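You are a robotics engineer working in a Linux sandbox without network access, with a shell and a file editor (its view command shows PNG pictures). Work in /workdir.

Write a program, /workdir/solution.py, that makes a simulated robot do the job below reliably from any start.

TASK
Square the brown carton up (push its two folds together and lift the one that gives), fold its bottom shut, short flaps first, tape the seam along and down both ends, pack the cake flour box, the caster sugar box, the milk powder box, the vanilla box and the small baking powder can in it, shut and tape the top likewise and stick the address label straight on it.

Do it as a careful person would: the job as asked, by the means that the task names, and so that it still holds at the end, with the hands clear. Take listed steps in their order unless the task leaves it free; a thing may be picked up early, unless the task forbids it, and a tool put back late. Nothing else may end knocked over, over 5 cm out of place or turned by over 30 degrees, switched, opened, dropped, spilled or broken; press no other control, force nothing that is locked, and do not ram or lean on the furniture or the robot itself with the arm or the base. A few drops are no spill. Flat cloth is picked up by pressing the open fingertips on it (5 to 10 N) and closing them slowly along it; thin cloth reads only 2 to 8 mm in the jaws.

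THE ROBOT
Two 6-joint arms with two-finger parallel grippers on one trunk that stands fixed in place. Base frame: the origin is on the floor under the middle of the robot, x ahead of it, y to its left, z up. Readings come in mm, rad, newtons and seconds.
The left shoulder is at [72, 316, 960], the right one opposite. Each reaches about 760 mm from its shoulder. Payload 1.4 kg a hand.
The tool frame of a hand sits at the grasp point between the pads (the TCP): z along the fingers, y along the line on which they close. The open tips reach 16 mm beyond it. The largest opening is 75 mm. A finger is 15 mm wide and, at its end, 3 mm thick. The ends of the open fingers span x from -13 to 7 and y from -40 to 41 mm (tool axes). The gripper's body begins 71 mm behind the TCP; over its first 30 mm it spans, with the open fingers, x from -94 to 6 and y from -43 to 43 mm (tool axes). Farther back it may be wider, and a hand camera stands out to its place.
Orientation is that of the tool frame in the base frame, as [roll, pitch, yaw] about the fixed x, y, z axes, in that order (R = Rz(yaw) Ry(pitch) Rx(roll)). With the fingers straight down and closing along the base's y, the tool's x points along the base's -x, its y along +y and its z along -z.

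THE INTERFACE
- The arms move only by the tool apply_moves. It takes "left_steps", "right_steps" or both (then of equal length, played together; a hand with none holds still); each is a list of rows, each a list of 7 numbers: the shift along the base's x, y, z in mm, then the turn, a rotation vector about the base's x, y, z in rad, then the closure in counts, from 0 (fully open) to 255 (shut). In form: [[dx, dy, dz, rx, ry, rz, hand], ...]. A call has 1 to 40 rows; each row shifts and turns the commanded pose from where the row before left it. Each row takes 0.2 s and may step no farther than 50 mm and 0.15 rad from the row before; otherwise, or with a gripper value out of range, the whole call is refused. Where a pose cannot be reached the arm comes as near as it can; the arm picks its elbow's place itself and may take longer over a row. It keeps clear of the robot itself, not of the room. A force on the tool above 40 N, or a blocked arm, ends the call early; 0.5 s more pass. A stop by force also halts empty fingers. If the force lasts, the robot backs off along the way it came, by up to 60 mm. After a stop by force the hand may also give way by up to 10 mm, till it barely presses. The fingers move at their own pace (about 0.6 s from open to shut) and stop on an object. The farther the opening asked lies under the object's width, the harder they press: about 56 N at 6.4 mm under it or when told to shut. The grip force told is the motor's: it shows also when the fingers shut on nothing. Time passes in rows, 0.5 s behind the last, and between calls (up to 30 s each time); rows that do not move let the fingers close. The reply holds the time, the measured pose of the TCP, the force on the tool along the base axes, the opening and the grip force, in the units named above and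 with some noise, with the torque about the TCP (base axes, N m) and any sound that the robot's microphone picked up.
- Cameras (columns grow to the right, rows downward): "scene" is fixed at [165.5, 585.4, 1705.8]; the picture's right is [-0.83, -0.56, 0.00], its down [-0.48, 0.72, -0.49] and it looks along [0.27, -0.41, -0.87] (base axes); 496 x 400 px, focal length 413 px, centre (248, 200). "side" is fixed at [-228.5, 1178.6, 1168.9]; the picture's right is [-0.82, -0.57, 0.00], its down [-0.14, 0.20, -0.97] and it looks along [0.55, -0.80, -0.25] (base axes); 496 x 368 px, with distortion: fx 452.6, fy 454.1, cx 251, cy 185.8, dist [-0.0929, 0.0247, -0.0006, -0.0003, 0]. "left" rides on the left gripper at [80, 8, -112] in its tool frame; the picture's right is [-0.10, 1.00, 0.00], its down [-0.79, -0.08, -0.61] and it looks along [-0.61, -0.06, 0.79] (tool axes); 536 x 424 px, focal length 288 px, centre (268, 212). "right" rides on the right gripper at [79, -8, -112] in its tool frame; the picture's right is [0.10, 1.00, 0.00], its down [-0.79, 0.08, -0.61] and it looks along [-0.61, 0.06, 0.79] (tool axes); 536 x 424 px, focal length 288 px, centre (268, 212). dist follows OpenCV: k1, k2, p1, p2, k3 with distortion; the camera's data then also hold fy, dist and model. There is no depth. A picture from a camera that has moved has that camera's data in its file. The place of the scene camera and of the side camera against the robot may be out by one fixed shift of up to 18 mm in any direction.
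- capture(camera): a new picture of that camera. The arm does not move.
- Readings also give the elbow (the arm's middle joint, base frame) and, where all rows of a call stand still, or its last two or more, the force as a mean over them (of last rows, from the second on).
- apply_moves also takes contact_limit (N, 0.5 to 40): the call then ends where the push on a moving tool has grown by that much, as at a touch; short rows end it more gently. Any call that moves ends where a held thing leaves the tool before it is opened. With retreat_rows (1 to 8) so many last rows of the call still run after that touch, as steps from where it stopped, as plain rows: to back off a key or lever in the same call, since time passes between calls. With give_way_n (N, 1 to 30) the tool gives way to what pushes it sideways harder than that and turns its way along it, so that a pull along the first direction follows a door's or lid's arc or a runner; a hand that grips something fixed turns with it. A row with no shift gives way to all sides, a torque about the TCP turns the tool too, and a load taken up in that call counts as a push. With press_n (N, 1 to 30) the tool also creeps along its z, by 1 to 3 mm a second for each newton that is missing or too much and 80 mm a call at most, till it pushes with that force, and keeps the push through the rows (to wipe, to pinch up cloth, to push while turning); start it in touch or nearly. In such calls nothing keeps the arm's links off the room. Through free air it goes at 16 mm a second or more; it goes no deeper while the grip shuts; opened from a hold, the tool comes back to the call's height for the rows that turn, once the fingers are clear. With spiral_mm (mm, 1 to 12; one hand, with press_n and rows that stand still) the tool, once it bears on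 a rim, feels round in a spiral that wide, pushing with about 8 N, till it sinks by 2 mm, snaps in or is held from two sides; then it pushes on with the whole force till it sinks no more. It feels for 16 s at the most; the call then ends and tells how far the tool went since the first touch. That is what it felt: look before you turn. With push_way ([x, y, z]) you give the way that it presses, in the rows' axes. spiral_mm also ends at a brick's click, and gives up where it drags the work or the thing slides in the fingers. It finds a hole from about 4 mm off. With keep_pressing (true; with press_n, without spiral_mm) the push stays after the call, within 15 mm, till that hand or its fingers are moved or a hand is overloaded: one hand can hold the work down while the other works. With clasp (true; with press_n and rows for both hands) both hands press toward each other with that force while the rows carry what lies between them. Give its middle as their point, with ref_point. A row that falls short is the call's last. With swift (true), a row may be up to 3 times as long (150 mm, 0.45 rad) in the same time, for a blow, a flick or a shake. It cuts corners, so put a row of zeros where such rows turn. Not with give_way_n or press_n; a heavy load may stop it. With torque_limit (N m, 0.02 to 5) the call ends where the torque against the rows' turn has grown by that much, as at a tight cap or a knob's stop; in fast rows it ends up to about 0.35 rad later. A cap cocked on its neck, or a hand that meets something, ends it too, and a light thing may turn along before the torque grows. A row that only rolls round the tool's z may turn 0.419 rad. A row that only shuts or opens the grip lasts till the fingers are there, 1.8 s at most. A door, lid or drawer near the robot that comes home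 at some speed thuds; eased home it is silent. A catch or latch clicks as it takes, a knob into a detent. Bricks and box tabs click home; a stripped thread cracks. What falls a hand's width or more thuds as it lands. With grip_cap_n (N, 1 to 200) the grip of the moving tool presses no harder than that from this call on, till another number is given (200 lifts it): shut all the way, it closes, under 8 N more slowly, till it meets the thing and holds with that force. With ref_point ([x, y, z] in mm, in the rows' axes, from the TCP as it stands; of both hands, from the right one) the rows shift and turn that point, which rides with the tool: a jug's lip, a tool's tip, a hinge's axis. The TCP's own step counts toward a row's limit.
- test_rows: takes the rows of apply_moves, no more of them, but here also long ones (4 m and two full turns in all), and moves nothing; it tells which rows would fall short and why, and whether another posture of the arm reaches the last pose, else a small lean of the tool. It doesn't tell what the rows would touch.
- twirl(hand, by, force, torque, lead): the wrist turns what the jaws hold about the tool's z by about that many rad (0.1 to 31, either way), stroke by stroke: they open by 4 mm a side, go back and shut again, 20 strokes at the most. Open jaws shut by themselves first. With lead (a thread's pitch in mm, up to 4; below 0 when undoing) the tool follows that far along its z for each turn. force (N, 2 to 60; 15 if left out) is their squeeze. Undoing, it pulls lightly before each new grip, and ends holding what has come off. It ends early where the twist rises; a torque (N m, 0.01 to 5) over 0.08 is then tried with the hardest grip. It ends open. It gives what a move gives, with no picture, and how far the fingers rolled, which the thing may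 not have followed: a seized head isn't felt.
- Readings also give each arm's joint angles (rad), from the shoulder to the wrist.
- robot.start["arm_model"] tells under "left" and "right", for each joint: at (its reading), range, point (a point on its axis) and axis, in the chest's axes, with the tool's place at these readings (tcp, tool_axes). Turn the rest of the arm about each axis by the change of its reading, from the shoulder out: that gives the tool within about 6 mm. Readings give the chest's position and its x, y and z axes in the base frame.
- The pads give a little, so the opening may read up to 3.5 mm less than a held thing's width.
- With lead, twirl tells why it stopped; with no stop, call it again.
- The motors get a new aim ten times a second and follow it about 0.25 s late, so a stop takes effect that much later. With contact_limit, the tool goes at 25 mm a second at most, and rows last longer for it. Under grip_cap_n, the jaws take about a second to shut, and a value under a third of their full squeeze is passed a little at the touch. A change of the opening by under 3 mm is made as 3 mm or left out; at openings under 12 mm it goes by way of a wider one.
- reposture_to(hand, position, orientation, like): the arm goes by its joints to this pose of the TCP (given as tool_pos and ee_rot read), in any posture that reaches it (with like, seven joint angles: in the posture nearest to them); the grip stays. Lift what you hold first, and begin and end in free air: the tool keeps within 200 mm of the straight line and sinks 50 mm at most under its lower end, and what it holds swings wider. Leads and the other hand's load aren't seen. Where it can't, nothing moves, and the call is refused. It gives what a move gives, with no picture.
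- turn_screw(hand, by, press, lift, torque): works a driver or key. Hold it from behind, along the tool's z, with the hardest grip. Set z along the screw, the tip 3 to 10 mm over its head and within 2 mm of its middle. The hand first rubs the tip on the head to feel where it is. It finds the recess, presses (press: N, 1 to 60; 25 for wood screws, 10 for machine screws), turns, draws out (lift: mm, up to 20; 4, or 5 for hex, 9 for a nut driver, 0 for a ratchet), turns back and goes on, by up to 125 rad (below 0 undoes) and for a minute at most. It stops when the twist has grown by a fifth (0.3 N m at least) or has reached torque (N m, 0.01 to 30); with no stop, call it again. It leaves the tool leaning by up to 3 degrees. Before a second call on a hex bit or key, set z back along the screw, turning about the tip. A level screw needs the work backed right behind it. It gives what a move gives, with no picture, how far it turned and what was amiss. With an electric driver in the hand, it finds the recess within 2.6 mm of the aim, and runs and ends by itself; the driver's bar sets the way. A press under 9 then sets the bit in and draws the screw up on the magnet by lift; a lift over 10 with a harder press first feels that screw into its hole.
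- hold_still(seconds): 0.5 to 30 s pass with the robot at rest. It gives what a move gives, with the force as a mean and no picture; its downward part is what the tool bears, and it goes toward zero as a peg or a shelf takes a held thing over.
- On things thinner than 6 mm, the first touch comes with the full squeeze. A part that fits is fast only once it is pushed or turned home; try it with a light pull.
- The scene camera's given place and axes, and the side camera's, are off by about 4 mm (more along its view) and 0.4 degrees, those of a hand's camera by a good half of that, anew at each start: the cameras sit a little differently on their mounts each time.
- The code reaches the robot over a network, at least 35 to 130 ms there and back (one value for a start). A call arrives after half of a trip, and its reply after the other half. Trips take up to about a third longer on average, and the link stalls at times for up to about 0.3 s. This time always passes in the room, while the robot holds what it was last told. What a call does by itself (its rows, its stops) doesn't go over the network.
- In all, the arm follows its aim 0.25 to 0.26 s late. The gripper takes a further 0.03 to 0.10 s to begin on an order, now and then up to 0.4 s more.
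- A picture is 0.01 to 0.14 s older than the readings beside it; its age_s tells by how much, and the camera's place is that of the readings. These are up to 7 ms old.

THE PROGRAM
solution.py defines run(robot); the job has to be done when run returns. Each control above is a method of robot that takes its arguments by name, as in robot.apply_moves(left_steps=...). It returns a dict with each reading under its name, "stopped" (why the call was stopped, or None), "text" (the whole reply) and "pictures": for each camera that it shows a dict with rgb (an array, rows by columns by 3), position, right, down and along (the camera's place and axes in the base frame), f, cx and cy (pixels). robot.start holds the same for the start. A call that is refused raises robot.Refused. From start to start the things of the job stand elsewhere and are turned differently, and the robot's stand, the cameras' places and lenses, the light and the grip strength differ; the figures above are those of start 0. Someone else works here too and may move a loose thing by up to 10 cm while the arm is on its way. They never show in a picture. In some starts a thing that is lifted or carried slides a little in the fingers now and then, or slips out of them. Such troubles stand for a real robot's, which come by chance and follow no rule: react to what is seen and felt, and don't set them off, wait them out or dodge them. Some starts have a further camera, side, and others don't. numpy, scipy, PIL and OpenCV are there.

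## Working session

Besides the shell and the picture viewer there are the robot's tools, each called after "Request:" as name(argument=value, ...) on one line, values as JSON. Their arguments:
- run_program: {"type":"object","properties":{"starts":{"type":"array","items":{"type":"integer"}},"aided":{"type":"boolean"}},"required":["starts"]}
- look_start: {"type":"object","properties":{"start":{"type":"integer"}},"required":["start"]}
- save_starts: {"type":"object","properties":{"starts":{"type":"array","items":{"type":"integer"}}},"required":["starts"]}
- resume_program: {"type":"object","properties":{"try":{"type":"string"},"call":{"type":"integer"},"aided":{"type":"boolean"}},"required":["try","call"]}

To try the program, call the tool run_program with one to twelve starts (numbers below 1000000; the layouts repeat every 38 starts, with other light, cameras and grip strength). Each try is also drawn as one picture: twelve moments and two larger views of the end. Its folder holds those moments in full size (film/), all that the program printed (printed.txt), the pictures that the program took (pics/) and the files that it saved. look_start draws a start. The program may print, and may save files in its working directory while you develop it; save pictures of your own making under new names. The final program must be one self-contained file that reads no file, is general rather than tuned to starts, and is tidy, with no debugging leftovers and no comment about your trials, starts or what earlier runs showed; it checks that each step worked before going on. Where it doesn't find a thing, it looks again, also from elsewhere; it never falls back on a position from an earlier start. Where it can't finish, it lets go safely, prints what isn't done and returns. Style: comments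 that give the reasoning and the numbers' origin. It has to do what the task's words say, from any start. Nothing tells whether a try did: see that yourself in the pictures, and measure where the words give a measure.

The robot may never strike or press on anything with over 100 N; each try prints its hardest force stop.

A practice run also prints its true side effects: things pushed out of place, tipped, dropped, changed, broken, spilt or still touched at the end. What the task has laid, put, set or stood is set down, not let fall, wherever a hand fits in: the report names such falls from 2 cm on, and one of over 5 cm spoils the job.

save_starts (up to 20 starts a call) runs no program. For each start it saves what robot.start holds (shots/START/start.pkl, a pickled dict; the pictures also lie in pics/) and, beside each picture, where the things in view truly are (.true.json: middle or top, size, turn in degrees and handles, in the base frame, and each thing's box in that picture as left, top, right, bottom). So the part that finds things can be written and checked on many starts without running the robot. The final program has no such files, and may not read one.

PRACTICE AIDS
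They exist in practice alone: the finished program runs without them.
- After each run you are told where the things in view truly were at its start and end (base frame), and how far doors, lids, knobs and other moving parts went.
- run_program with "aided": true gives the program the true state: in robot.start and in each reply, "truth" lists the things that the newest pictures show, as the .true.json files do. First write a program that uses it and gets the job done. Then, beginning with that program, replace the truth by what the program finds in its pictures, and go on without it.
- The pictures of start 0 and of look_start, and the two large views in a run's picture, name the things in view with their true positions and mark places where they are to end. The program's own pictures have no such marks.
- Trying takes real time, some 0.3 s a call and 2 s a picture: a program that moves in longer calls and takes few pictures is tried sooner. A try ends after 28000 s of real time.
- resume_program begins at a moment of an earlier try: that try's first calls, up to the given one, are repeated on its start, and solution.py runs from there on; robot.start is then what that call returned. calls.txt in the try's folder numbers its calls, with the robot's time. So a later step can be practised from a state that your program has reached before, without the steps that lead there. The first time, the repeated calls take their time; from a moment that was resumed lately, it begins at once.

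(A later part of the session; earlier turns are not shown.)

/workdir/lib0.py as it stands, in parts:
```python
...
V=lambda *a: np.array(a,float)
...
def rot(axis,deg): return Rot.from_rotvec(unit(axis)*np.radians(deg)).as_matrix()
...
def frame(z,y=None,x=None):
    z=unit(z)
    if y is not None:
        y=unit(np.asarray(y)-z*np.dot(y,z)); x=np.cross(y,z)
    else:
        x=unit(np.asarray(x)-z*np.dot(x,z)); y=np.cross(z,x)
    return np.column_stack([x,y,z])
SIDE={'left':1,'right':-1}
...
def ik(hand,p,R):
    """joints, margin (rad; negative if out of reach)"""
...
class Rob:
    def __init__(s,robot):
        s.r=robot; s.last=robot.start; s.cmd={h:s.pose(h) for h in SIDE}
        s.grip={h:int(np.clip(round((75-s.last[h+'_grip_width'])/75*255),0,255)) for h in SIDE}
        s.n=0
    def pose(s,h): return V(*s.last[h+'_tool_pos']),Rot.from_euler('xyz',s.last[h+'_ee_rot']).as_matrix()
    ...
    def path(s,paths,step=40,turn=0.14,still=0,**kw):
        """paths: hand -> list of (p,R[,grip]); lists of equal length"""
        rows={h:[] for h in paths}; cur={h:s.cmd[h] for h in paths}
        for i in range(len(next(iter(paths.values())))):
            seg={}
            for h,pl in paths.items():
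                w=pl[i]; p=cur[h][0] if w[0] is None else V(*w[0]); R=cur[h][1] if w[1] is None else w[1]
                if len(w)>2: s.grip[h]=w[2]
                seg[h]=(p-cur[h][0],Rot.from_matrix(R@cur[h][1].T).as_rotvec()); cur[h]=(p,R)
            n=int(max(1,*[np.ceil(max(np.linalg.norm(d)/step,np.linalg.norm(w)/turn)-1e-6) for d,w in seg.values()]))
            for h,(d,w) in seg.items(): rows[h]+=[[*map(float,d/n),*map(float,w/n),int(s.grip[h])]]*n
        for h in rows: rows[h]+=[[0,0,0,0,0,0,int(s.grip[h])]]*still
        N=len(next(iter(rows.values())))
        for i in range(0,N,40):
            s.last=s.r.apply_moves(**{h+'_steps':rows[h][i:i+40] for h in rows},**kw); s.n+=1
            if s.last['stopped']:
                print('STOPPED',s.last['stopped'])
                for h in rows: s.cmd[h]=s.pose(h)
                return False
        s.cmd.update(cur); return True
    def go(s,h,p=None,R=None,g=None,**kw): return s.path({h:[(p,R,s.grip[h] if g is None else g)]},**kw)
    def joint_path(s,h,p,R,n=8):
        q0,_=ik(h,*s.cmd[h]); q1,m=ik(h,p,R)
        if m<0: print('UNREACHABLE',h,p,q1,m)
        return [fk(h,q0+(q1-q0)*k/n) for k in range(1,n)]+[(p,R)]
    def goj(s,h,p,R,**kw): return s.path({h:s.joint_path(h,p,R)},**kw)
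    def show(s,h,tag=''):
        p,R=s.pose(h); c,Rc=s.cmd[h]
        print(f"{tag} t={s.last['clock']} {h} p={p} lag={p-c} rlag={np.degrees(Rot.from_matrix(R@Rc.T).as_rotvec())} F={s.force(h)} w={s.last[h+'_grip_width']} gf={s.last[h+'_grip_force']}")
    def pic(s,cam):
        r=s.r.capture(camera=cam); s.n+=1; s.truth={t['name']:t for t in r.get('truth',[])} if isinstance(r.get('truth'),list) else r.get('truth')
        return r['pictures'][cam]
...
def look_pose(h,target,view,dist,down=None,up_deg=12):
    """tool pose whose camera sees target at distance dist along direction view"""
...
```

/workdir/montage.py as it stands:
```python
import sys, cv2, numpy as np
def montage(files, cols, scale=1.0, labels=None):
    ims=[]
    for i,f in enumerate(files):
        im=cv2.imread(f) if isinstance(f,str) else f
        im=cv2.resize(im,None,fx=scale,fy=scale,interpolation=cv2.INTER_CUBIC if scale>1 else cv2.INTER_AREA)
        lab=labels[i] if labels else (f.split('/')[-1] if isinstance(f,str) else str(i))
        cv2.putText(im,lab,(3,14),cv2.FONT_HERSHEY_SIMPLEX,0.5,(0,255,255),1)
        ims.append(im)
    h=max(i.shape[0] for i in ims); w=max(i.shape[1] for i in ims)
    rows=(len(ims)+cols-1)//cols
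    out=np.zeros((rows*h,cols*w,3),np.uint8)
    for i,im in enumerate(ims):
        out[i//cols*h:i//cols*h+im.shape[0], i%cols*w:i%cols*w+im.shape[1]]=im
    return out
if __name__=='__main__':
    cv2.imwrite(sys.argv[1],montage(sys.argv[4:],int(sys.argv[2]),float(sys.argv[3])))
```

Request:
run_program(starts=[36])

```text
start 36: the program ran to its end; ended at 40 s after 25 calls; force stops 0; side effects: none; picture: runs/004_start36/film.png
truly, at the start (base frame, mm): brown carton middle [423.0, 95.0, 742.0], turned -88.0 degrees; cake flour box middle [457.0, 333.0, 764.0], turned -170.0 degrees; brown carton inside top [379.0, 94.0, 818.0], turned -88.0 degrees; caster sugar box middle [442.0, 417.0, 761.0], turned -170.0 degrees; milk powder box middle [472.0, 500.0, 759.0], turned -170.0 degrees; vanilla box middle [455.0, 566.0, 758.0], turned -170.0 degrees; small baking powder can middle [365.0, 514.0, 764.0], turned -170.0 degrees; address label middle [393.0, -417.0, 823.0], turned -88.0 degrees; brown carton back bottom flap middle [338.0, -57.0, 751.0], turned to 0.0 degrees (shut 90.0, open 0.0); brown carton front bottom flap middle [334.0, 92.0, 742.0], turned to 0.0 degrees (shut 90.0, open 0.0); brown carton left bottom flap middle [337.0, 128.0, 748.0], turned to 0.0 degrees (shut 90.0, open 0.0); brown carton back wall middle [427.0, -55.0, 751.0], turned to 178.0 degrees (shut 90.0, open 0.0); brown carton left wall middle [422.0, 130.0, 748.0], turned to 2.0 degrees (shut 90.0, open 0.0); brown carton back top flap middle [516.0, -53.0, 751.0], turned to 0.0 degrees (shut 90.0, open 0.0); brown carton front top flap middle [512.0, 97.0, 742.0], turned to 0.0 degrees (shut 90.0, open 0.0); brown carton left top flap middle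 [507.0, 132.0, 748.0], turned to 0.0 degrees (shut 90.0, open 0.0)
truly, at the end (base frame, mm): brown carton middle [423.0, 95.0, 742.0], turned -88.0 degrees; cake flour box middle [457.0, 333.0, 764.0], turned -170.0 degrees; brown carton inside top [379.0, 94.0, 818.0], turned -88.0 degrees; caster sugar box middle [442.0, 417.0, 761.0], turned -170.0 degrees; milk powder box middle [472.0, 500.0, 759.0], turned -170.0 degrees; vanilla box middle [455.0, 566.0, 758.0], turned -170.0 degrees; small baking powder can middle [365.0, 514.0, 764.0], turned -170.0 degrees; address label middle [393.0, -417.0, 823.0], turned -88.0 degrees; red tape gun middle [477.0, -268.0, 777.0], turned 2.0 degrees; brown carton right top flap middle [513.0, -88.0, 744.0], turned to -0.0 degrees (shut 90.0, open 0.0); brown carton right wall middle [428.0, -90.0, 744.0], turned to 2.0 degrees (shut 90.0, open 0.0); brown carton back top flap middle [516.0, -53.0, 751.0], turned to 0.0 degrees (shut 90.0, open 0.0); brown carton back wall middle [427.0, -55.0, 751.0], turned to 178.0 degrees (shut 90.0, open 0.0); brown carton right bottom flap middle [343.0, -92.0, 744.0], turned to -0.0 degrees (shut 90.0, open 0.0); tape board middle [476.0, -343.0, 744.0], turned -88.0 degrees; brown carton back bottom flap middle [338.0, -57.0, 751.0], turned to 0.0 degrees (shut 90.0, open 0.0)
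truly, parts that move: brown carton back bottom flap turns from 90 (shut) to 0 (open) degrees: 0 at the start, 0 to 0 on the way, 0 at the end; brown carton front bottom flap turns from 90 (shut) to 0 (open) degrees: 0 at the start, 0 to 0 on the way, 0 at the end; brown carton left bottom flap turns from 90 (shut) to 0 (open) degrees: 0 at the start, 0 to 0 on the way, 0 at the end; brown carton back wall turns from 90 (shut) to 0 (open) degrees: 178 at the start, 178 to 178 on the way, 178 at the end; brown carton left wall turns from 90 (shut) to 0 (open) degrees: 2 at the start, 2 to 2 on the way, 2 at the end; brown carton back top flap turns from 90 (shut) to 0 (open) degrees: 0 at the start, 0 to 0 on the way, 0 at the end; brown carton front top flap turns from 90 (shut) to 0 (open) degrees: 0 at the start, 0 to 0 on the way, 0 at the end; brown carton left top flap turns from 90 (shut) to 0 (open) degrees: 0 at the start, 0 to 0 on the way, 0 at the end
2.6 right p=[453.6 -37.7 985.6] lag=[-4.   5.2 -6.3] rlag=[-0.1  1.8  0.2] F=[3.5 2.8 1.4] w=75.1 gf=0.1
[ 583.1  -89.  1028. ] (array([0.4, 0.6, 1.1, 0.6, 1.6, 0. ]), np.float64(0.7122271520405472))
 t=5.2 right p=[ 580.1  -88.1 1033.1] lag=[-3.   0.9  5.1] rlag=[ 0.3 -0.9 -0.8] F=[-6.3 -2.5 -2.7] w=75.1 gf=0.1
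[571.6 -75.9 910.9] (array([0.4, 0.7, 1.3, 0.4, 1.6, 0.1]), np.float64(0.9513881777830696))
 t=7.8 right p=[572.9 -79.1 925.6] lag=[ 1.3 -3.2 14.7] rlag=[ 0.1 -1.   0.2] F=[ 0.4 -0.5  1.7] w=75.1 gf=0.0
[ 551.5  143.5 1030. ] (array([0.3, 0.4, 1.4, 0.6, 1.7, 0.1]), np.float64(0.9831199442624607))
 t=16.4 left p=[ 542.   146.4 1027.1] lag=[-9.5  2.9 -2.9] rlag=[ 0.4  1.1 -0.9] F=[-5.2  1.9 -2.3] w=75.1 gf=0.1
[540.9 141.7 913.1] (array([0.3, 0.5, 1.6, 0.3, 1.7, 0.1]), np.float64(1.2110642142224728))
 t=19.0 left p=[542.7 144.1 926. ] lag=[ 1.8  2.4 12.9] rlag=[-0.  -0.9 -0.3] F=[0.4 0.5 1.8] w=75.1 gf=0.1
[ 450.5 -282.   968.5] (array([0. , 1.1, 0.2, 2. , 1.6, 0. ]), np.float64(-0.49508379153854065))
UNREACHABLE right [ 450.5 -282.   968.5] [0.  1.1 0.2 2.  1.6 0. ] -0.49508379153854065
 t=20.5 right p=[ 394.6 -294.7 1024.9] lag=[-55.9 -12.7  56.4] rlag=[ -0.3 -19.4   0.2] F=[-4.5 -0.5 -3.7] w=75.1 gf=0.1
[ 545.2 -282.   889.9] (array([0. , 1.3, 0.2, 1.7, 1.6, 0. ]), np.float64(-0.5749722714178114))
UNREACHABLE right [ 545.2 -282.   889.9] [0.  1.3 0.2 1.7 1.6 0. ] -0.5749722714178114
 t=23.3 right p=[ 482.6 -293.9  951.3] lag=[-62.6 -11.9  61.4] rlag=[ -0.2 -17.7  -0.1] F=[-5.2  0.2 -2.3] w=75.1 gf=0.1
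[ 408.5 -282.   880. ] (array([0. , 0.7, 1.3, 1.3, 1.6, 0. ]), np.float64(0.21961502159157664))
 t=26.1 right p=[ 347.5 -294.9  936.6] lag=[-61.  -12.9  56.6] rlag=[ -0.2 -16.    0.2] F=[3.2 0.1 0.7] w=75.1 gf=0.1
[ 403.9 -412.   911.2] (array([-0.3,  0.6,  1.3,  1.3,  1.6, -0.3]), np.float64(0.21300484500142236))
 t=28.8 right p=[ 340.  -422.4  959.3] lag=[-63.9 -10.4  48.1] rlag=[  0.3 -15.1  -0.5] F=[ 0.2  0.7 -2.4] w=75.1 gf=0.0
[ 455.4 -169.3  879.4] (array([ 0.8,  1.2,  0.5,  0.9,  1.3, -0.4]), np.float64(0.14396481592144264))
 t=35.1 left p=[ 458.9 -169.5  888.9] lag=[ 3.5 -0.2  9.5] rlag=[-0.4 -1.1  1. ] F=[-5.8  5.8 -0.9] w=75.1 gf=0.2
[ 533.9 -230.9  834.9] (array([ 0.8,  1.4,  0.2,  0.8,  1.3, -0.4]), np.float64(-0.8108616221501762))
UNREACHABLE left [ 533.9 -230.9  834.9] [ 0.8  1.4  0.2  0.8  1.3 -0.4] -0.8108616221501762
 t=39.5 left p=[ 483.1 -184.8  842.1] lag=[-50.8  46.1   7.2] rlag=[ 0.6 -0.2  0.7] F=[-0.8 -0.5  1.1] w=75.1 gf=0.0
```

```bash
cd /workdir; ls runs/004_start36/pics/*.png | tr '\n' ' '; python3 -c "
from montage import *
import glob
f=sorted(glob.glob('runs/004_start36/pics/*.png'))[4:]
ims=[cv2.imread(x)[::-1,::-1].copy() for x in f]
cv2.imwrite('v/a.png',montage([i[130:] for i in ims[1:5]],2,1.8))
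cv2.imwrite('v/b.png',montage([i[70:] for i in ims[5:]],3,1.25))
"
```

```text
runs/004_start36/pics/000_left.png runs/004_start36/pics/000_right.png runs/004_start36/pics/000_scene.png runs/004_start36/pics/000_side.png runs/004_start36/pics/002_right.png runs/004_start36/pics/005_right.png runs/004_start36/pics/007_right.png runs/004_start36/pics/011_left.png runs/004_start36/pics/014_left.png runs/004_start36/pics/016_right.png runs/004_start36/pics/018_right.png runs/004_start36/pics/021_right.png runs/004_start36/pics/023_right.png runs/004_start36/pics/027_left.png runs/004_start36/pics/030_left.png 
```

View /workdir/v/a.png

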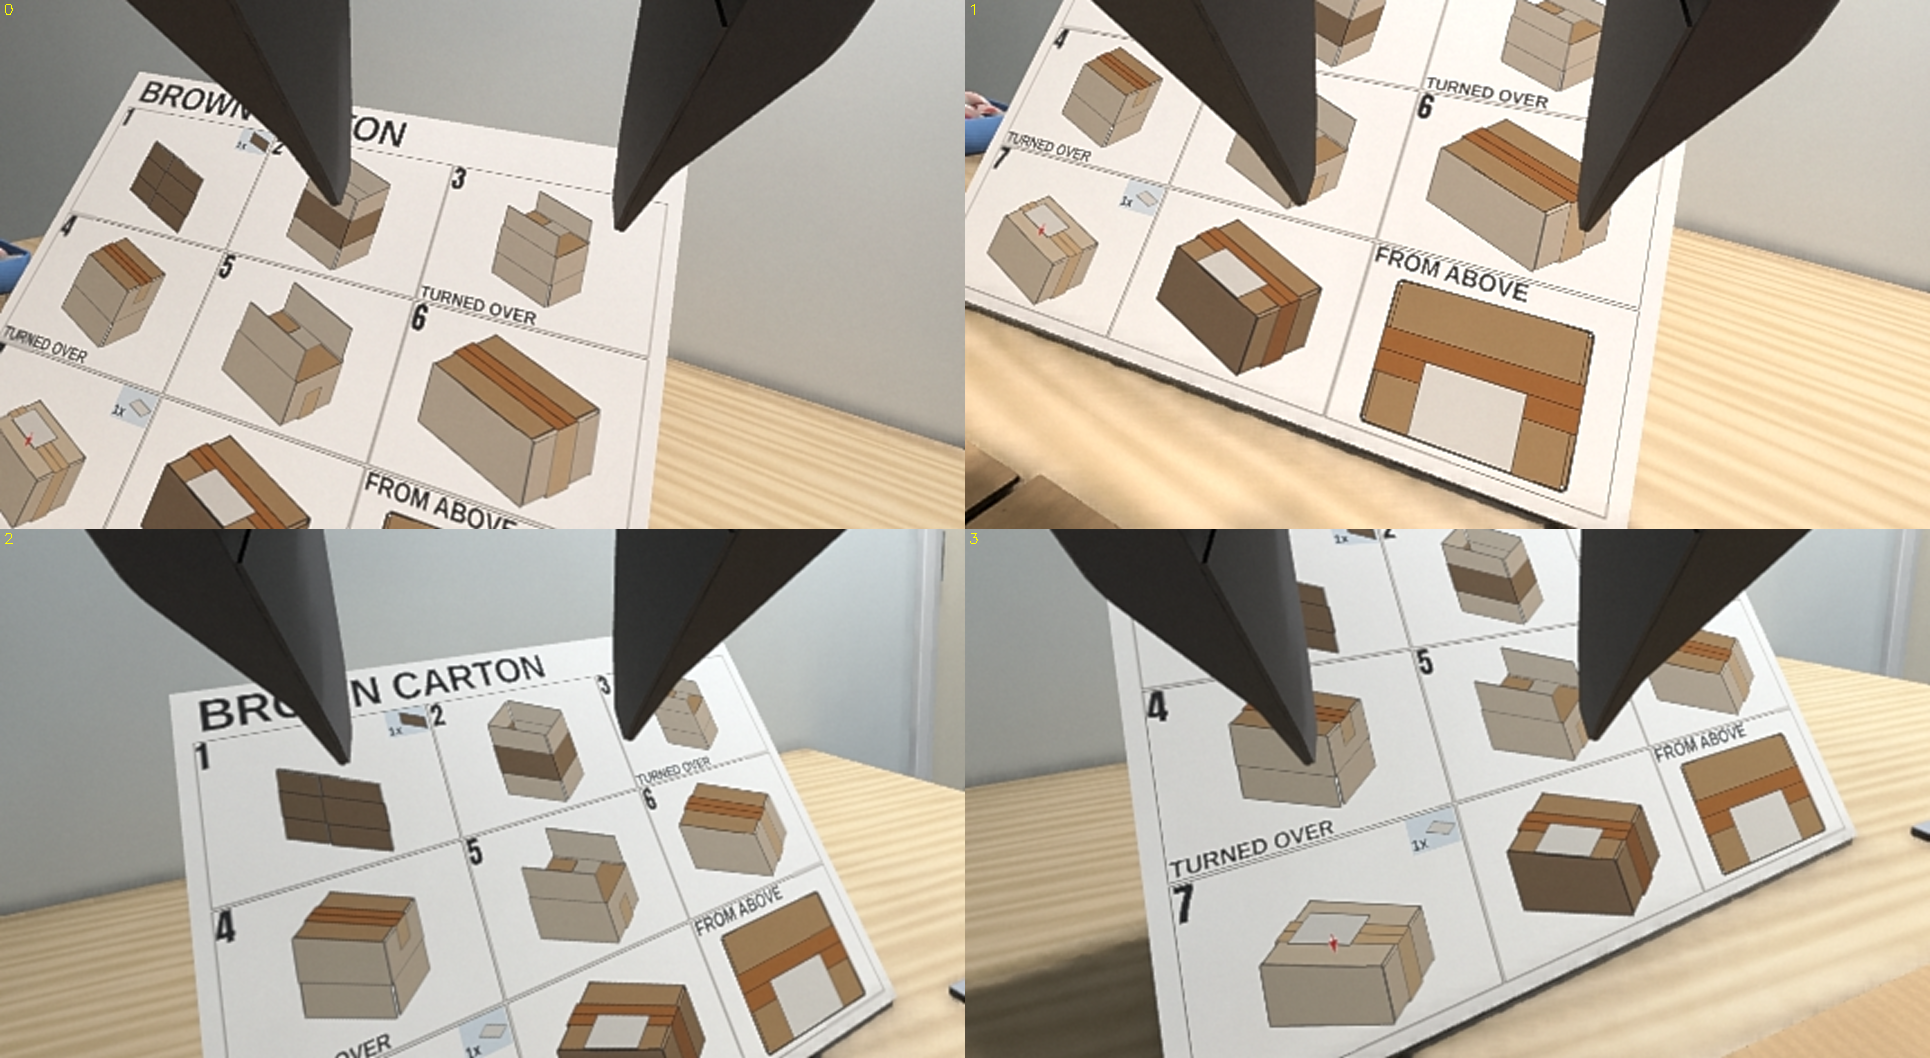

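View /workdir/v/b.png

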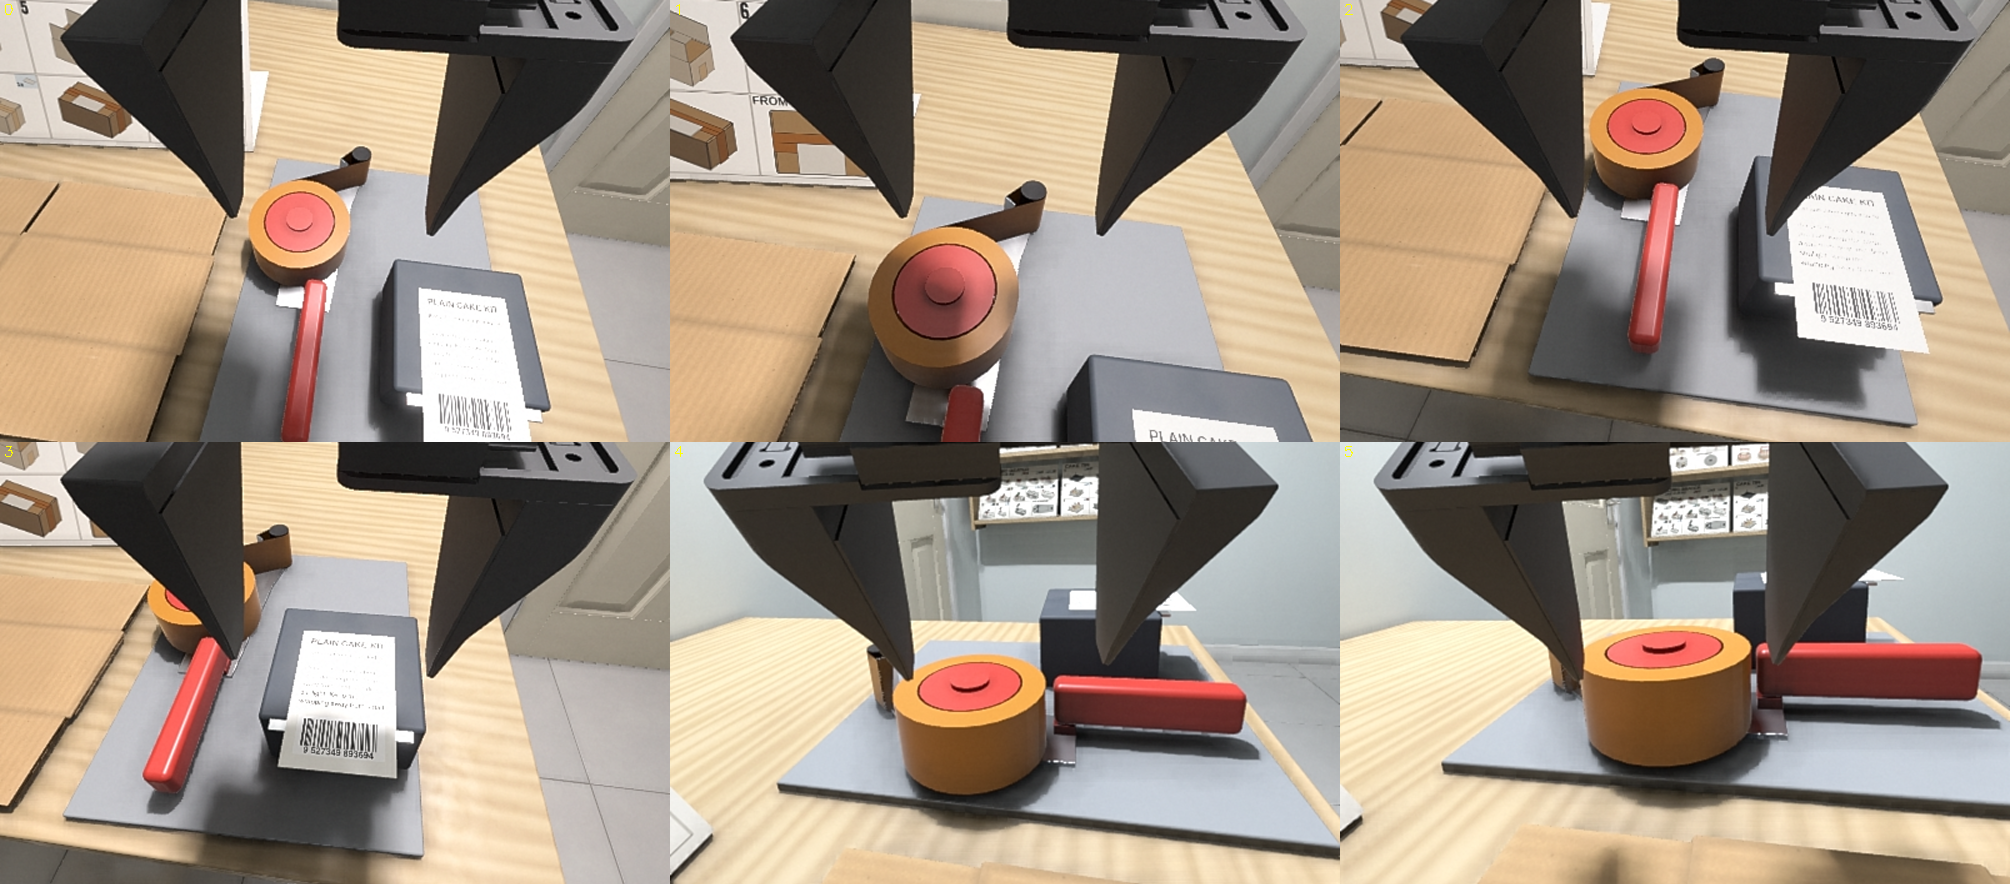

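```bash
cd /workdir
cat > solution.py <<'E'
import sys; sys.path.insert(0,'/workdir')
from lib0 import *
def settle(r,h,p,R,n=3):
    for i in range(n):
        pm,Rm=r.pose(h); c,Rc=r.cmd[h]
        if np.linalg.norm(p-pm)<2: break
        r.go(h,c+(p-pm)*0.8,Rc,still=1)
def run(robot):
    r=Rob(robot); h='right'
    a=rot(Z,2)@X
    H=V(383.7,-288.3,777)+a*25
    R=frame(-Z+a*0.6,y=np.cross(Z,a))
    r.goj(h,H+V(-40,0,120),R,still=1); 
    r.go(h,H-R[:,2]*50,R,g=60,still=1); settle(r,h,H-R[:,2]*50,R); r.show(h); r.pic(h)
    r.go(h,r.cmd[h][0]+R[:,2]*58,step=15,still=1); settle(r,h,H+R[:,2]*8,R); r.show(h); r.pic(h)
    r.go(h,g=255,still=3); r.show(h); r.pic(h)
    r.go(h,r.cmd[h][0]+Z*150,step=20,still=2); r.show(h); r.pic(h); r.pic('scene')
    G=np.column_stack([a,np.cross(Z,a),Z]); RG=G.T@R
    head=V(477,-268,777)+G@V(140,-50,0); hG=G.T@(head-(H+R[:,2]*8))
    def show_gun(Gn,hp):
        r.goj(h,hp-Gn@hG,Gn@RG,still=2,step=30,turn=0.1); r.show(h)
    show_gun(rot(Z,70),V(450,0,900))
    hl='left'
    for v,d in [((0.3,-0.3,-1),170),((0.5,-1,-0.6),170),((0.6,-1,0),170)]:
        p,Rl=look_pose(hl,V(450,0,900),V(*v),d+30,up_deg=18); print(p,ik(hl,p,Rl))
        r.goj(hl,V(350,250,1000),Rl); r.goj(hl,p,Rl,still=2); r.pic(hl)
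    r.goj(hl,V(350,250,1000),Rl)
    for roll in (-90,90):
        show_gun(rot(Z,70)@rot(X,roll),V(450,0,900))
        for v,d in [((0.3,-0.3,-1),170),((1,-0.6,-0.3),170)]:
            p,Rl=look_pose(hl,V(450,0,900),V(*v),d+30,up_deg=18); print(p,ik(hl,p,Rl))
            r.goj(hl,p,Rl,still=2); r.pic(hl)
        r.pic(h); r.pic('scene')
        r.goj(hl,V(350,250,1000),Rl)
E
```

```text
(no output)
```

Request:
run_program(starts=[36])

```text
start 36: the program ran to its end; ended at 58 s after 43 calls; force stops 1, the hardest at 42 N; side effects: kit gun is still touched; picture: runs/005_start36/film.png
truly, at the start (base frame, mm): brown carton middle [423.0, 95.0, 742.0], turned -88.0 degrees; cake flour box middle [457.0, 333.0, 764.0], turned -170.0 degrees; brown carton inside top [379.0, 94.0, 818.0], turned -88.0 degrees; caster sugar box middle [442.0, 417.0, 761.0], turned -170.0 degrees; milk powder box middle [472.0, 500.0, 759.0], turned -170.0 degrees; vanilla box middle [455.0, 566.0, 758.0], turned -170.0 degrees; small baking powder can middle [365.0, 514.0, 764.0], turned -170.0 degrees; address label middle [393.0, -417.0, 823.0], turned -88.0 degrees; brown carton back bottom flap middle [338.0, -57.0, 751.0], turned to 0.0 degrees (shut 90.0, open 0.0); brown carton front bottom flap middle [334.0, 92.0, 742.0], turned to 0.0 degrees (shut 90.0, open 0.0); brown carton left bottom flap middle [337.0, 128.0, 748.0], turned to 0.0 degrees (shut 90.0, open 0.0); brown carton back wall middle [427.0, -55.0, 751.0], turned to 178.0 degrees (shut 90.0, open 0.0); brown carton left wall middle [422.0, 130.0, 748.0], turned to 2.0 degrees (shut 90.0, open 0.0); brown carton back top flap middle [516.0, -53.0, 751.0], turned to 0.0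 degrees (shut 90.0, open 0.0); brown carton front top flap middle [512.0, 97.0, 742.0], turned to 0.0 degrees (shut 90.0, open 0.0); brown carton left top flap middle [507.0, 132.0, 748.0], turned to 0.0 degrees (shut 90.0, open 0.0)
truly, at the end (base frame, mm): brown carton middle [423.0, 95.0, 742.0], turned -88.0 degrees; cake flour box middle [457.0, 333.0, 764.0], turned -170.0 degrees; brown carton inside top [379.0, 94.0, 818.0], turned -88.0 degrees; caster sugar box middle [442.0, 417.0, 761.0], turned -170.0 degrees; milk powder box middle [472.0, 500.0, 759.0], turned -170.0 degrees; vanilla box middle [455.0, 566.0, 758.0], turned -170.0 degrees; small baking powder can middle [365.0, 514.0, 764.0], turned -170.0 degrees; address label middle [393.0, -417.0, 823.0], turned -88.0 degrees; red tape gun middle [658.0, 16.0, 792.0], turned 116.0 degrees; carton leaflet middle [777.0, 87.0, 873.0], turned -68.0 degrees; brown carton back top flap middle [516.0, -53.0, 751.0], turned to 0.5 degrees (shut 90.0, open 0.0); brown carton front top flap middle [512.0, 97.0, 743.0], turned to 1.2 degrees (shut 90.0, open 0.0); brown carton left top flap middle [507.0, 132.0, 749.0], turned to -1.2 degrees (shut 90.0, open 0.0); brown carton back wall middle [427.0, -55.0, 751.0], turned to 178.0 degrees (shut 90.0, open 0.0); white goods tray middle [437.0, 441.0, 746.0], turned -170.0 degrees; brown carton left wall middle [422.0, 130.0, 748.0], turned to 2.0 degrees (shut 90.0, open 0.0)
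truly, parts that move: brown carton back bottom flap turns from 90 (shut) to 0 (open) degrees: 0 at the start, 0 to 0.4 on the way, 0.4 at the end; brown carton front bottom flap turns from 90 (shut) to 0 (open) degrees: 0 at the start, 0 to 0.5 on the way, 0.5 at the end; brown carton left bottom flap turns from 90 (shut) to 0 (open) degrees: 0 at the start, -0.2 to 0 on the way, -0.2 at the end; brown carton back wall turns from 90 (shut) to 0 (open) degrees: 178 at the start, 178 to 178 on the way, 178 at the end; brown carton left wall turns from 90 (shut) to 0 (open) degrees: 2 at the start, 2 to 2 on the way, 2 at the end; brown carton back top flap turns from 90 (shut) to 0 (open) degrees: 0 at the start, 0 to 0.5 on the way, 0.5 at the end; brown carton front top flap turns from 90 (shut) to 0 (open) degrees: 0 at the start, 0 to 1.2 on the way, 1.2 at the end; brown carton left top flap turns from 90 (shut) to 0 (open) degrees: 0 at the start, -1.2 to 0 on the way, -1.2 at the end
 t=8.0 right p=[ 385.1 -288.5  820.6] lag=[-5.7 -0.5 -0.2] rlag=[-0.2 -0.  -0.5] F=[-4.1  0.9  0.3] w=57.0 gf=0.1
 t=12.5 right p=[ 409.8 -287.4  771.8] lag=[-20.7  -0.3   8.4] rlag=[-0.2  3.7  0.2] F=[-11.2  -0.6  18.3] w=56.7 gf=0.1
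 t=14.3 right p=[ 412.2 -277.2  771.3] lag=[-18.3   9.9   7.9] rlag=[2.3 3.5 1.4] F=[-10.4   0.8  16. ] w=21.9 gf=59.3
 t=17.0 right p=[ 405.3 -285.2  885.2] lag=[-25.2   1.9 -28.2] rlag=[0.  7.  0.2] F=[-0.   0.6 -7. ] w=21.9 gf=58.8
 t=21.2 right p=[ 347.1 -194.   880. ] lag=[ -1.9 -12.8 -13.1] rlag=[-4.   2.2 -1.7] F=[ 3.9  0.6 -4.5] w=21.9 gf=59.3
[450.3 -11.6 977. ] (array([ 0.7,  1.1,  0.2,  1.7,  1.6, -0.1]), np.float64(-0.700338417706343))
UNREACHABLE left [450.3 -11.6 977. ] [ 0.7  1.1  0.2  1.7  1.6 -0.1] -0.700338417706343
[424.2  33.8 965.3] (array([ 0.5,  0.3,  1.7,  0.5,  1.2, -0.4]), np.float64(1.0083882535295208))
[408.3  53.9 937.8] (array([ 0.4,  0.1,  2.4, -0.5,  1. , -0.2]), np.float64(0.6310013761800972))
UNREACHABLE right [ 386.4 -194.8  867. ] [ 0.6  1.1  2.8 -2.4  2.  -1.6] -0.8414453695901858
 t=41.3 right p=[ 450.7 -136.7  833.9] lag=[ 64.3  58.1 -33.1] rlag=[ 7.9 17.3 10.6] F=[0.4 1.5 5.2] w=22.1 gf=58.9
[450.3 -11.6 977. ] (array([ 0.7,  1.1,  0.2,  1.7,  1.6, -0.1]), np.float64(-0.700338417706343))
UNREACHABLE left [450.3 -11.6 977. ] [ 0.7  1.1  0.2  1.7  1.6 -0.1] -0.700338417706343
[397.8  22.  953.5] (array([ 0.7,  0. ,  2.2, -0. ,  1.7,  0.1]), np.float64(0.8896485251213746))
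UNREACHABLE right [ 373.5 -190.1  933. ] [ 0.   1.4  0.6  2.7  0.7 -1.6] -1.1204136343313134
STOPPED stopped in row 16 (right hand): the force on the tool passed its limit at 42 N (the readings are from after the stop); the commanded pose is now the measured one
 t=49.5 right p=[689.  -32.6 788.2] lag=[0. 0. 0.] rlag=[0. 0. 0.] F=[-2.2 -0.4  7.6] w=22.1 gf=58.8
[450.3 -11.6 977. ] (array([ 0.7,  1.1,  0.2,  1.7,  1.6, -0.1]), np.float64(-0.700338417706343))
UNREACHABLE left [450.3 -11.6 977. ] [ 0.7  1.1  0.2  1.7  1.6 -0.1] -0.700338417706343
[397.8  22.  953.5] (array([ 0.7,  0. ,  2.2, -0. ,  1.7,  0.1]), np.float64(0.8896485251213746))
```

```bash
cd /workdir; cat > mv.py <<'E'
import sys,glob,cv2
from montage import montage
# usage: mv.py run cols scale [indices or slice] 
run=sorted(glob.glob(f'runs/{sys.argv[1]}*'))[-1]
f=[x for x in sorted(glob.glob(run+'/pics/*.png')) if '/000_' not in x]
if len(sys.argv)>4: f=eval('f['+sys.argv[4]+']') if ':' in sys.argv[4] else [f[int(i)] for i in sys.argv[4].split(',')]
ims=[cv2.imread(x)[::-1,::-1].copy() if ('left' in x or 'right' in x) else cv2.imread(x) for x in f]
cv2.imwrite('v/a.png',montage(ims,int(sys.argv[2]),float(sys.argv[3]),[x.split('/')[-1][:-4] for x in f]))
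print(len(f))
E
python3 mv.py 005 4 0.9 :12
```

```text
12
```

View /workdir/v/a.png

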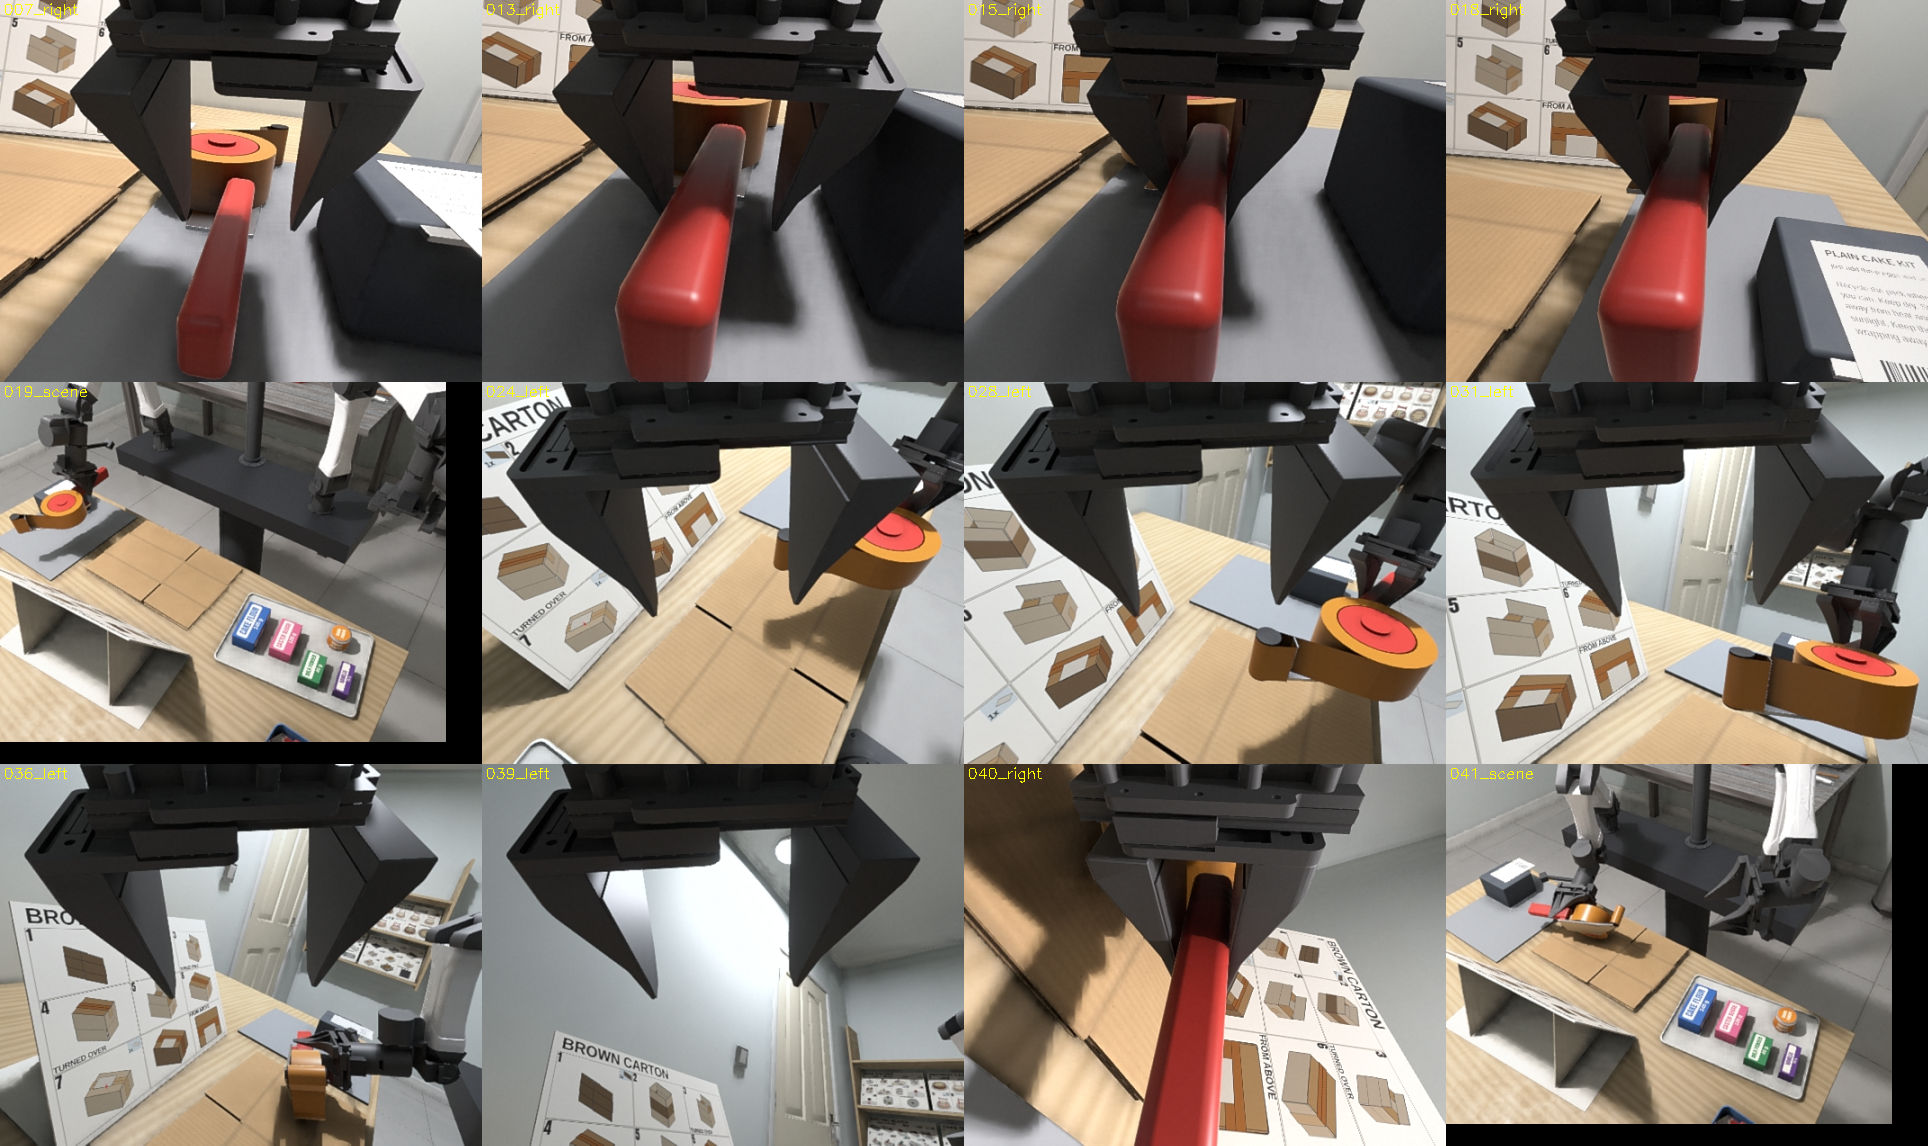

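```bash
cd /workdir; sed -n 17,24p runs/005_start36/calls.txt; python3 - <<'E'
import re
s=open('lib0.py').read()
s=s.replace("if m<0: print('UNREACHABLE',h,p,q1,m)","if m<0: raise RuntimeError(f'UNREACHABLE {h} {p} {np.round(q1,2)} {m:.2f}')")
s=s.replace("s.grip={h:int(np.clip(round((75-s.last[h+'_grip_width'])/75*255),0,255)) for h in SIDE}","s.grip={h:255 if s.last[h+'_grip_force']>5 else int(np.clip(round((75-s.last[h+'_grip_width'])/75*255),0,255)) for h in SIDE}")
s=s.replace("if len(w)>2: s.grip[h]=w[2]","if len(w)>2: s.grip[h]=w[2]\n                if ik(h,p,R)[1]<-0.02: raise RuntimeError(f'UNREACHABLE {h} {p} {np.round(ik(h,p,R)[0],2)}')")
open('lib0.py','w').write(s)
E
cat > solution.py <<'E'
import sys; sys.path.insert(0,'/workdir')
from lib0 import *
def run(robot):
    r=Rob(robot); h='right'; hl='left'
    r.show(h)
    p,R=r.pose(h)
    # head is about here
    head=V(445,-5,860)
    def look(t,v,d,**k):
        p,Rl=look_pose(hl,t,V(*v),d,up_deg=16,**k); q,m=ik(hl,p,Rl); print(p,q,m)
        if m<0: return
        r.goj(hl,p,Rl,still=2); r.pic(hl)
    r.goj(hl,V(400,100,1000),frame(-Z+X,y=Y))
    look(head,(0.3,-0.3,-1),190)
    look(head,(0.1,-0.15,-1),180)
    r.go(hl,r.cmd[hl][0]+V(-50,60,30))
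    look(head,(1,-0.5,-0.3),180)
    r.go(hl,r.cmd[hl][0]+V(-20,80,0))
    look(head,(0.3,-1,-0.2),190)
    r.go(hl,r.cmd[hl][0]+V(-20,80,0))
    r.go(h,p+V(0,0,0),rot(Z,30)@R,still=1)
    head2=p+rot(Z,30)@(head-p)
    look(head2,(0.1,-1,-0.4),200)
    r.pic('scene'); r.pic('side')
E
```

```text
17 21.2 s apply_moves
18 25.0 s apply_moves
19 26.4 s apply_moves
20 26.4 s capture
21 28.0 s apply_moves
22 30.5 s apply_moves
23 30.6 s capture
24 32.8 s apply_moves
```

Request:
resume_program(try="005_start36", call=17)

```text
start 36: the program ran to its end; ended at 38 s after 13 calls; force stops 0; side effects: kit gun is still touched; picture: runs/006_start36/film.png
truly, at the start (base frame, mm): brown carton middle [423.0, 95.0, 742.0], turned -88.0 degrees; cake flour box middle [457.0, 333.0, 764.0], turned -170.0 degrees; brown carton inside top [379.0, 94.0, 818.0], turned -88.0 degrees; caster sugar box middle [442.0, 417.0, 761.0], turned -170.0 degrees; milk powder box middle [472.0, 500.0, 759.0], turned -170.0 degrees; vanilla box middle [455.0, 566.0, 758.0], turned -170.0 degrees; small baking powder can middle [365.0, 514.0, 764.0], turned -170.0 degrees; address label middle [393.0, -417.0, 823.0], turned -88.0 degrees; brown carton back bottom flap middle [338.0, -57.0, 751.0], turned to 0.0 degrees (shut 90.0, open 0.0); brown carton front bottom flap middle [334.0, 92.0, 742.0], turned to 0.0 degrees (shut 90.0, open 0.0); brown carton left bottom flap middle [337.0, 128.0, 748.0], turned to 0.0 degrees (shut 90.0, open 0.0); brown carton back wall middle [427.0, -55.0, 751.0], turned to 178.0 degrees (shut 90.0, open 0.0); brown carton left wall middle [422.0, 130.0, 748.0], turned to 2.0 degrees (shut 90.0, open 0.0); brown carton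 back top flap middle [516.0, -53.0, 751.0], turned to 0.0 degrees (shut 90.0, open 0.0); brown carton front top flap middle [512.0, 97.0, 742.0], turned to 0.0 degrees (shut 90.0, open 0.0); brown carton left top flap middle [507.0, 132.0, 748.0], turned to 0.0 degrees (shut 90.0, open 0.0)
truly, at the end (base frame, mm): brown carton middle [423.0, 95.0, 742.0], turned -88.0 degrees; cake flour box middle [457.0, 333.0, 764.0], turned -170.0 degrees; brown carton inside top [379.0, 94.0, 818.0], turned -88.0 degrees; caster sugar box middle [442.0, 417.0, 761.0], turned -170.0 degrees; milk powder box middle [472.0, 500.0, 759.0], turned -170.0 degrees; vanilla box middle [455.0, 566.0, 758.0], turned -170.0 degrees; small baking powder can middle [365.0, 514.0, 764.0], turned -170.0 degrees; address label middle [393.0, -417.0, 823.0], turned -88.0 degrees; red tape gun middle [317.0, -134.0, 893.0], turned 102.0 degrees; brown carton front bottom flap middle [334.0, 92.0, 742.0], turned to 0.0 degrees (shut 90.0, open 0.0); brown carton left bottom flap middle [337.0, 128.0, 748.0], turned to 0.0 degrees (shut 90.0, open 0.0); brown carton right bottom flap middle [343.0, -92.0, 744.0], turned to -0.0 degrees (shut 90.0, open 0.0); brown carton right wall middle [428.0, -90.0, 744.0], turned to 2.0 degrees (shut 90.0, open 0.0); brown carton back bottom flap middle [338.0, -57.0, 751.0], turned to 0.0 degrees (shut 90.0, open 0.0); brown carton left wall middle [422.0, 130.0, 748.0], turned to 2.0 degrees (shut 90.0, open 0.0); brown carton back wall middle [427.0, -55.0, 751.0], turned to 178.0 degrees (shut 90.0, open 0.0)
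truly, parts that move: brown carton back bottom flap turns from 90 (shut) to 0 (open) degrees: 0 at the start, 0 to 0 on the way, 0 at the end; brown carton front bottom flap turns from 90 (shut) to 0 (open) degrees: 0 at the start, 0 to 0 on the way, 0 at the end; brown carton left bottom flap turns from 90 (shut) to 0 (open) degrees: 0 at the start, 0 to 0 on the way, 0 at the end; brown carton back wall turns from 90 (shut) to 0 (open) degrees: 178 at the start, 178 to 178 on the way, 178 at the end; brown carton left wall turns from 90 (shut) to 0 (open) degrees: 2 at the start, 2 to 2 on the way, 2 at the end; brown carton back top flap turns from 90 (shut) to 0 (open) degrees: 0 at the start, 0 to 0 on the way, 0 at the end; brown carton front top flap turns from 90 (shut) to 0 (open) degrees: 0 at the start, 0 to 0 on the way, 0 at the end; brown carton left top flap turns from 90 (shut) to 0 (open) degrees: 0 at the start, 0 to 0 on the way, 0 at the end
 t=21.2 right p=[ 346.9 -194.1  880.1] lag=[0. 0. 0.] rlag=[0. 0. 0.] F=[ 4.1  0.1 -4.1] w=21.9 gf=59.3
[445.3 -16.7 924.9] [ 0.7  1.2  0.2  1.7  1.6 -0.1] -0.5512324624865466
[451.9 -29.7 911.6] [ 0.7  1.3  0.2  1.8  1.6 -0.2] -1.0525801877325596
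[409.    4.1 904. ] [ 0.8  0.2  2.1 -0.1  1.8  0.2] 0.9243322934929448
[423.2  39.8 903.2] [ 0.4  0.3  2.1 -0.   0.9 -0.6] 0.8444717531468982
[324.4  67.1 915.4] [ 0.5  0.   2.2  0.4  0.9 -0.8] 0.8467772259985256
```

```bash
cd /workdir; python3 mv.py 006 2 1.7 0,1,2,3
```

```text
4
```

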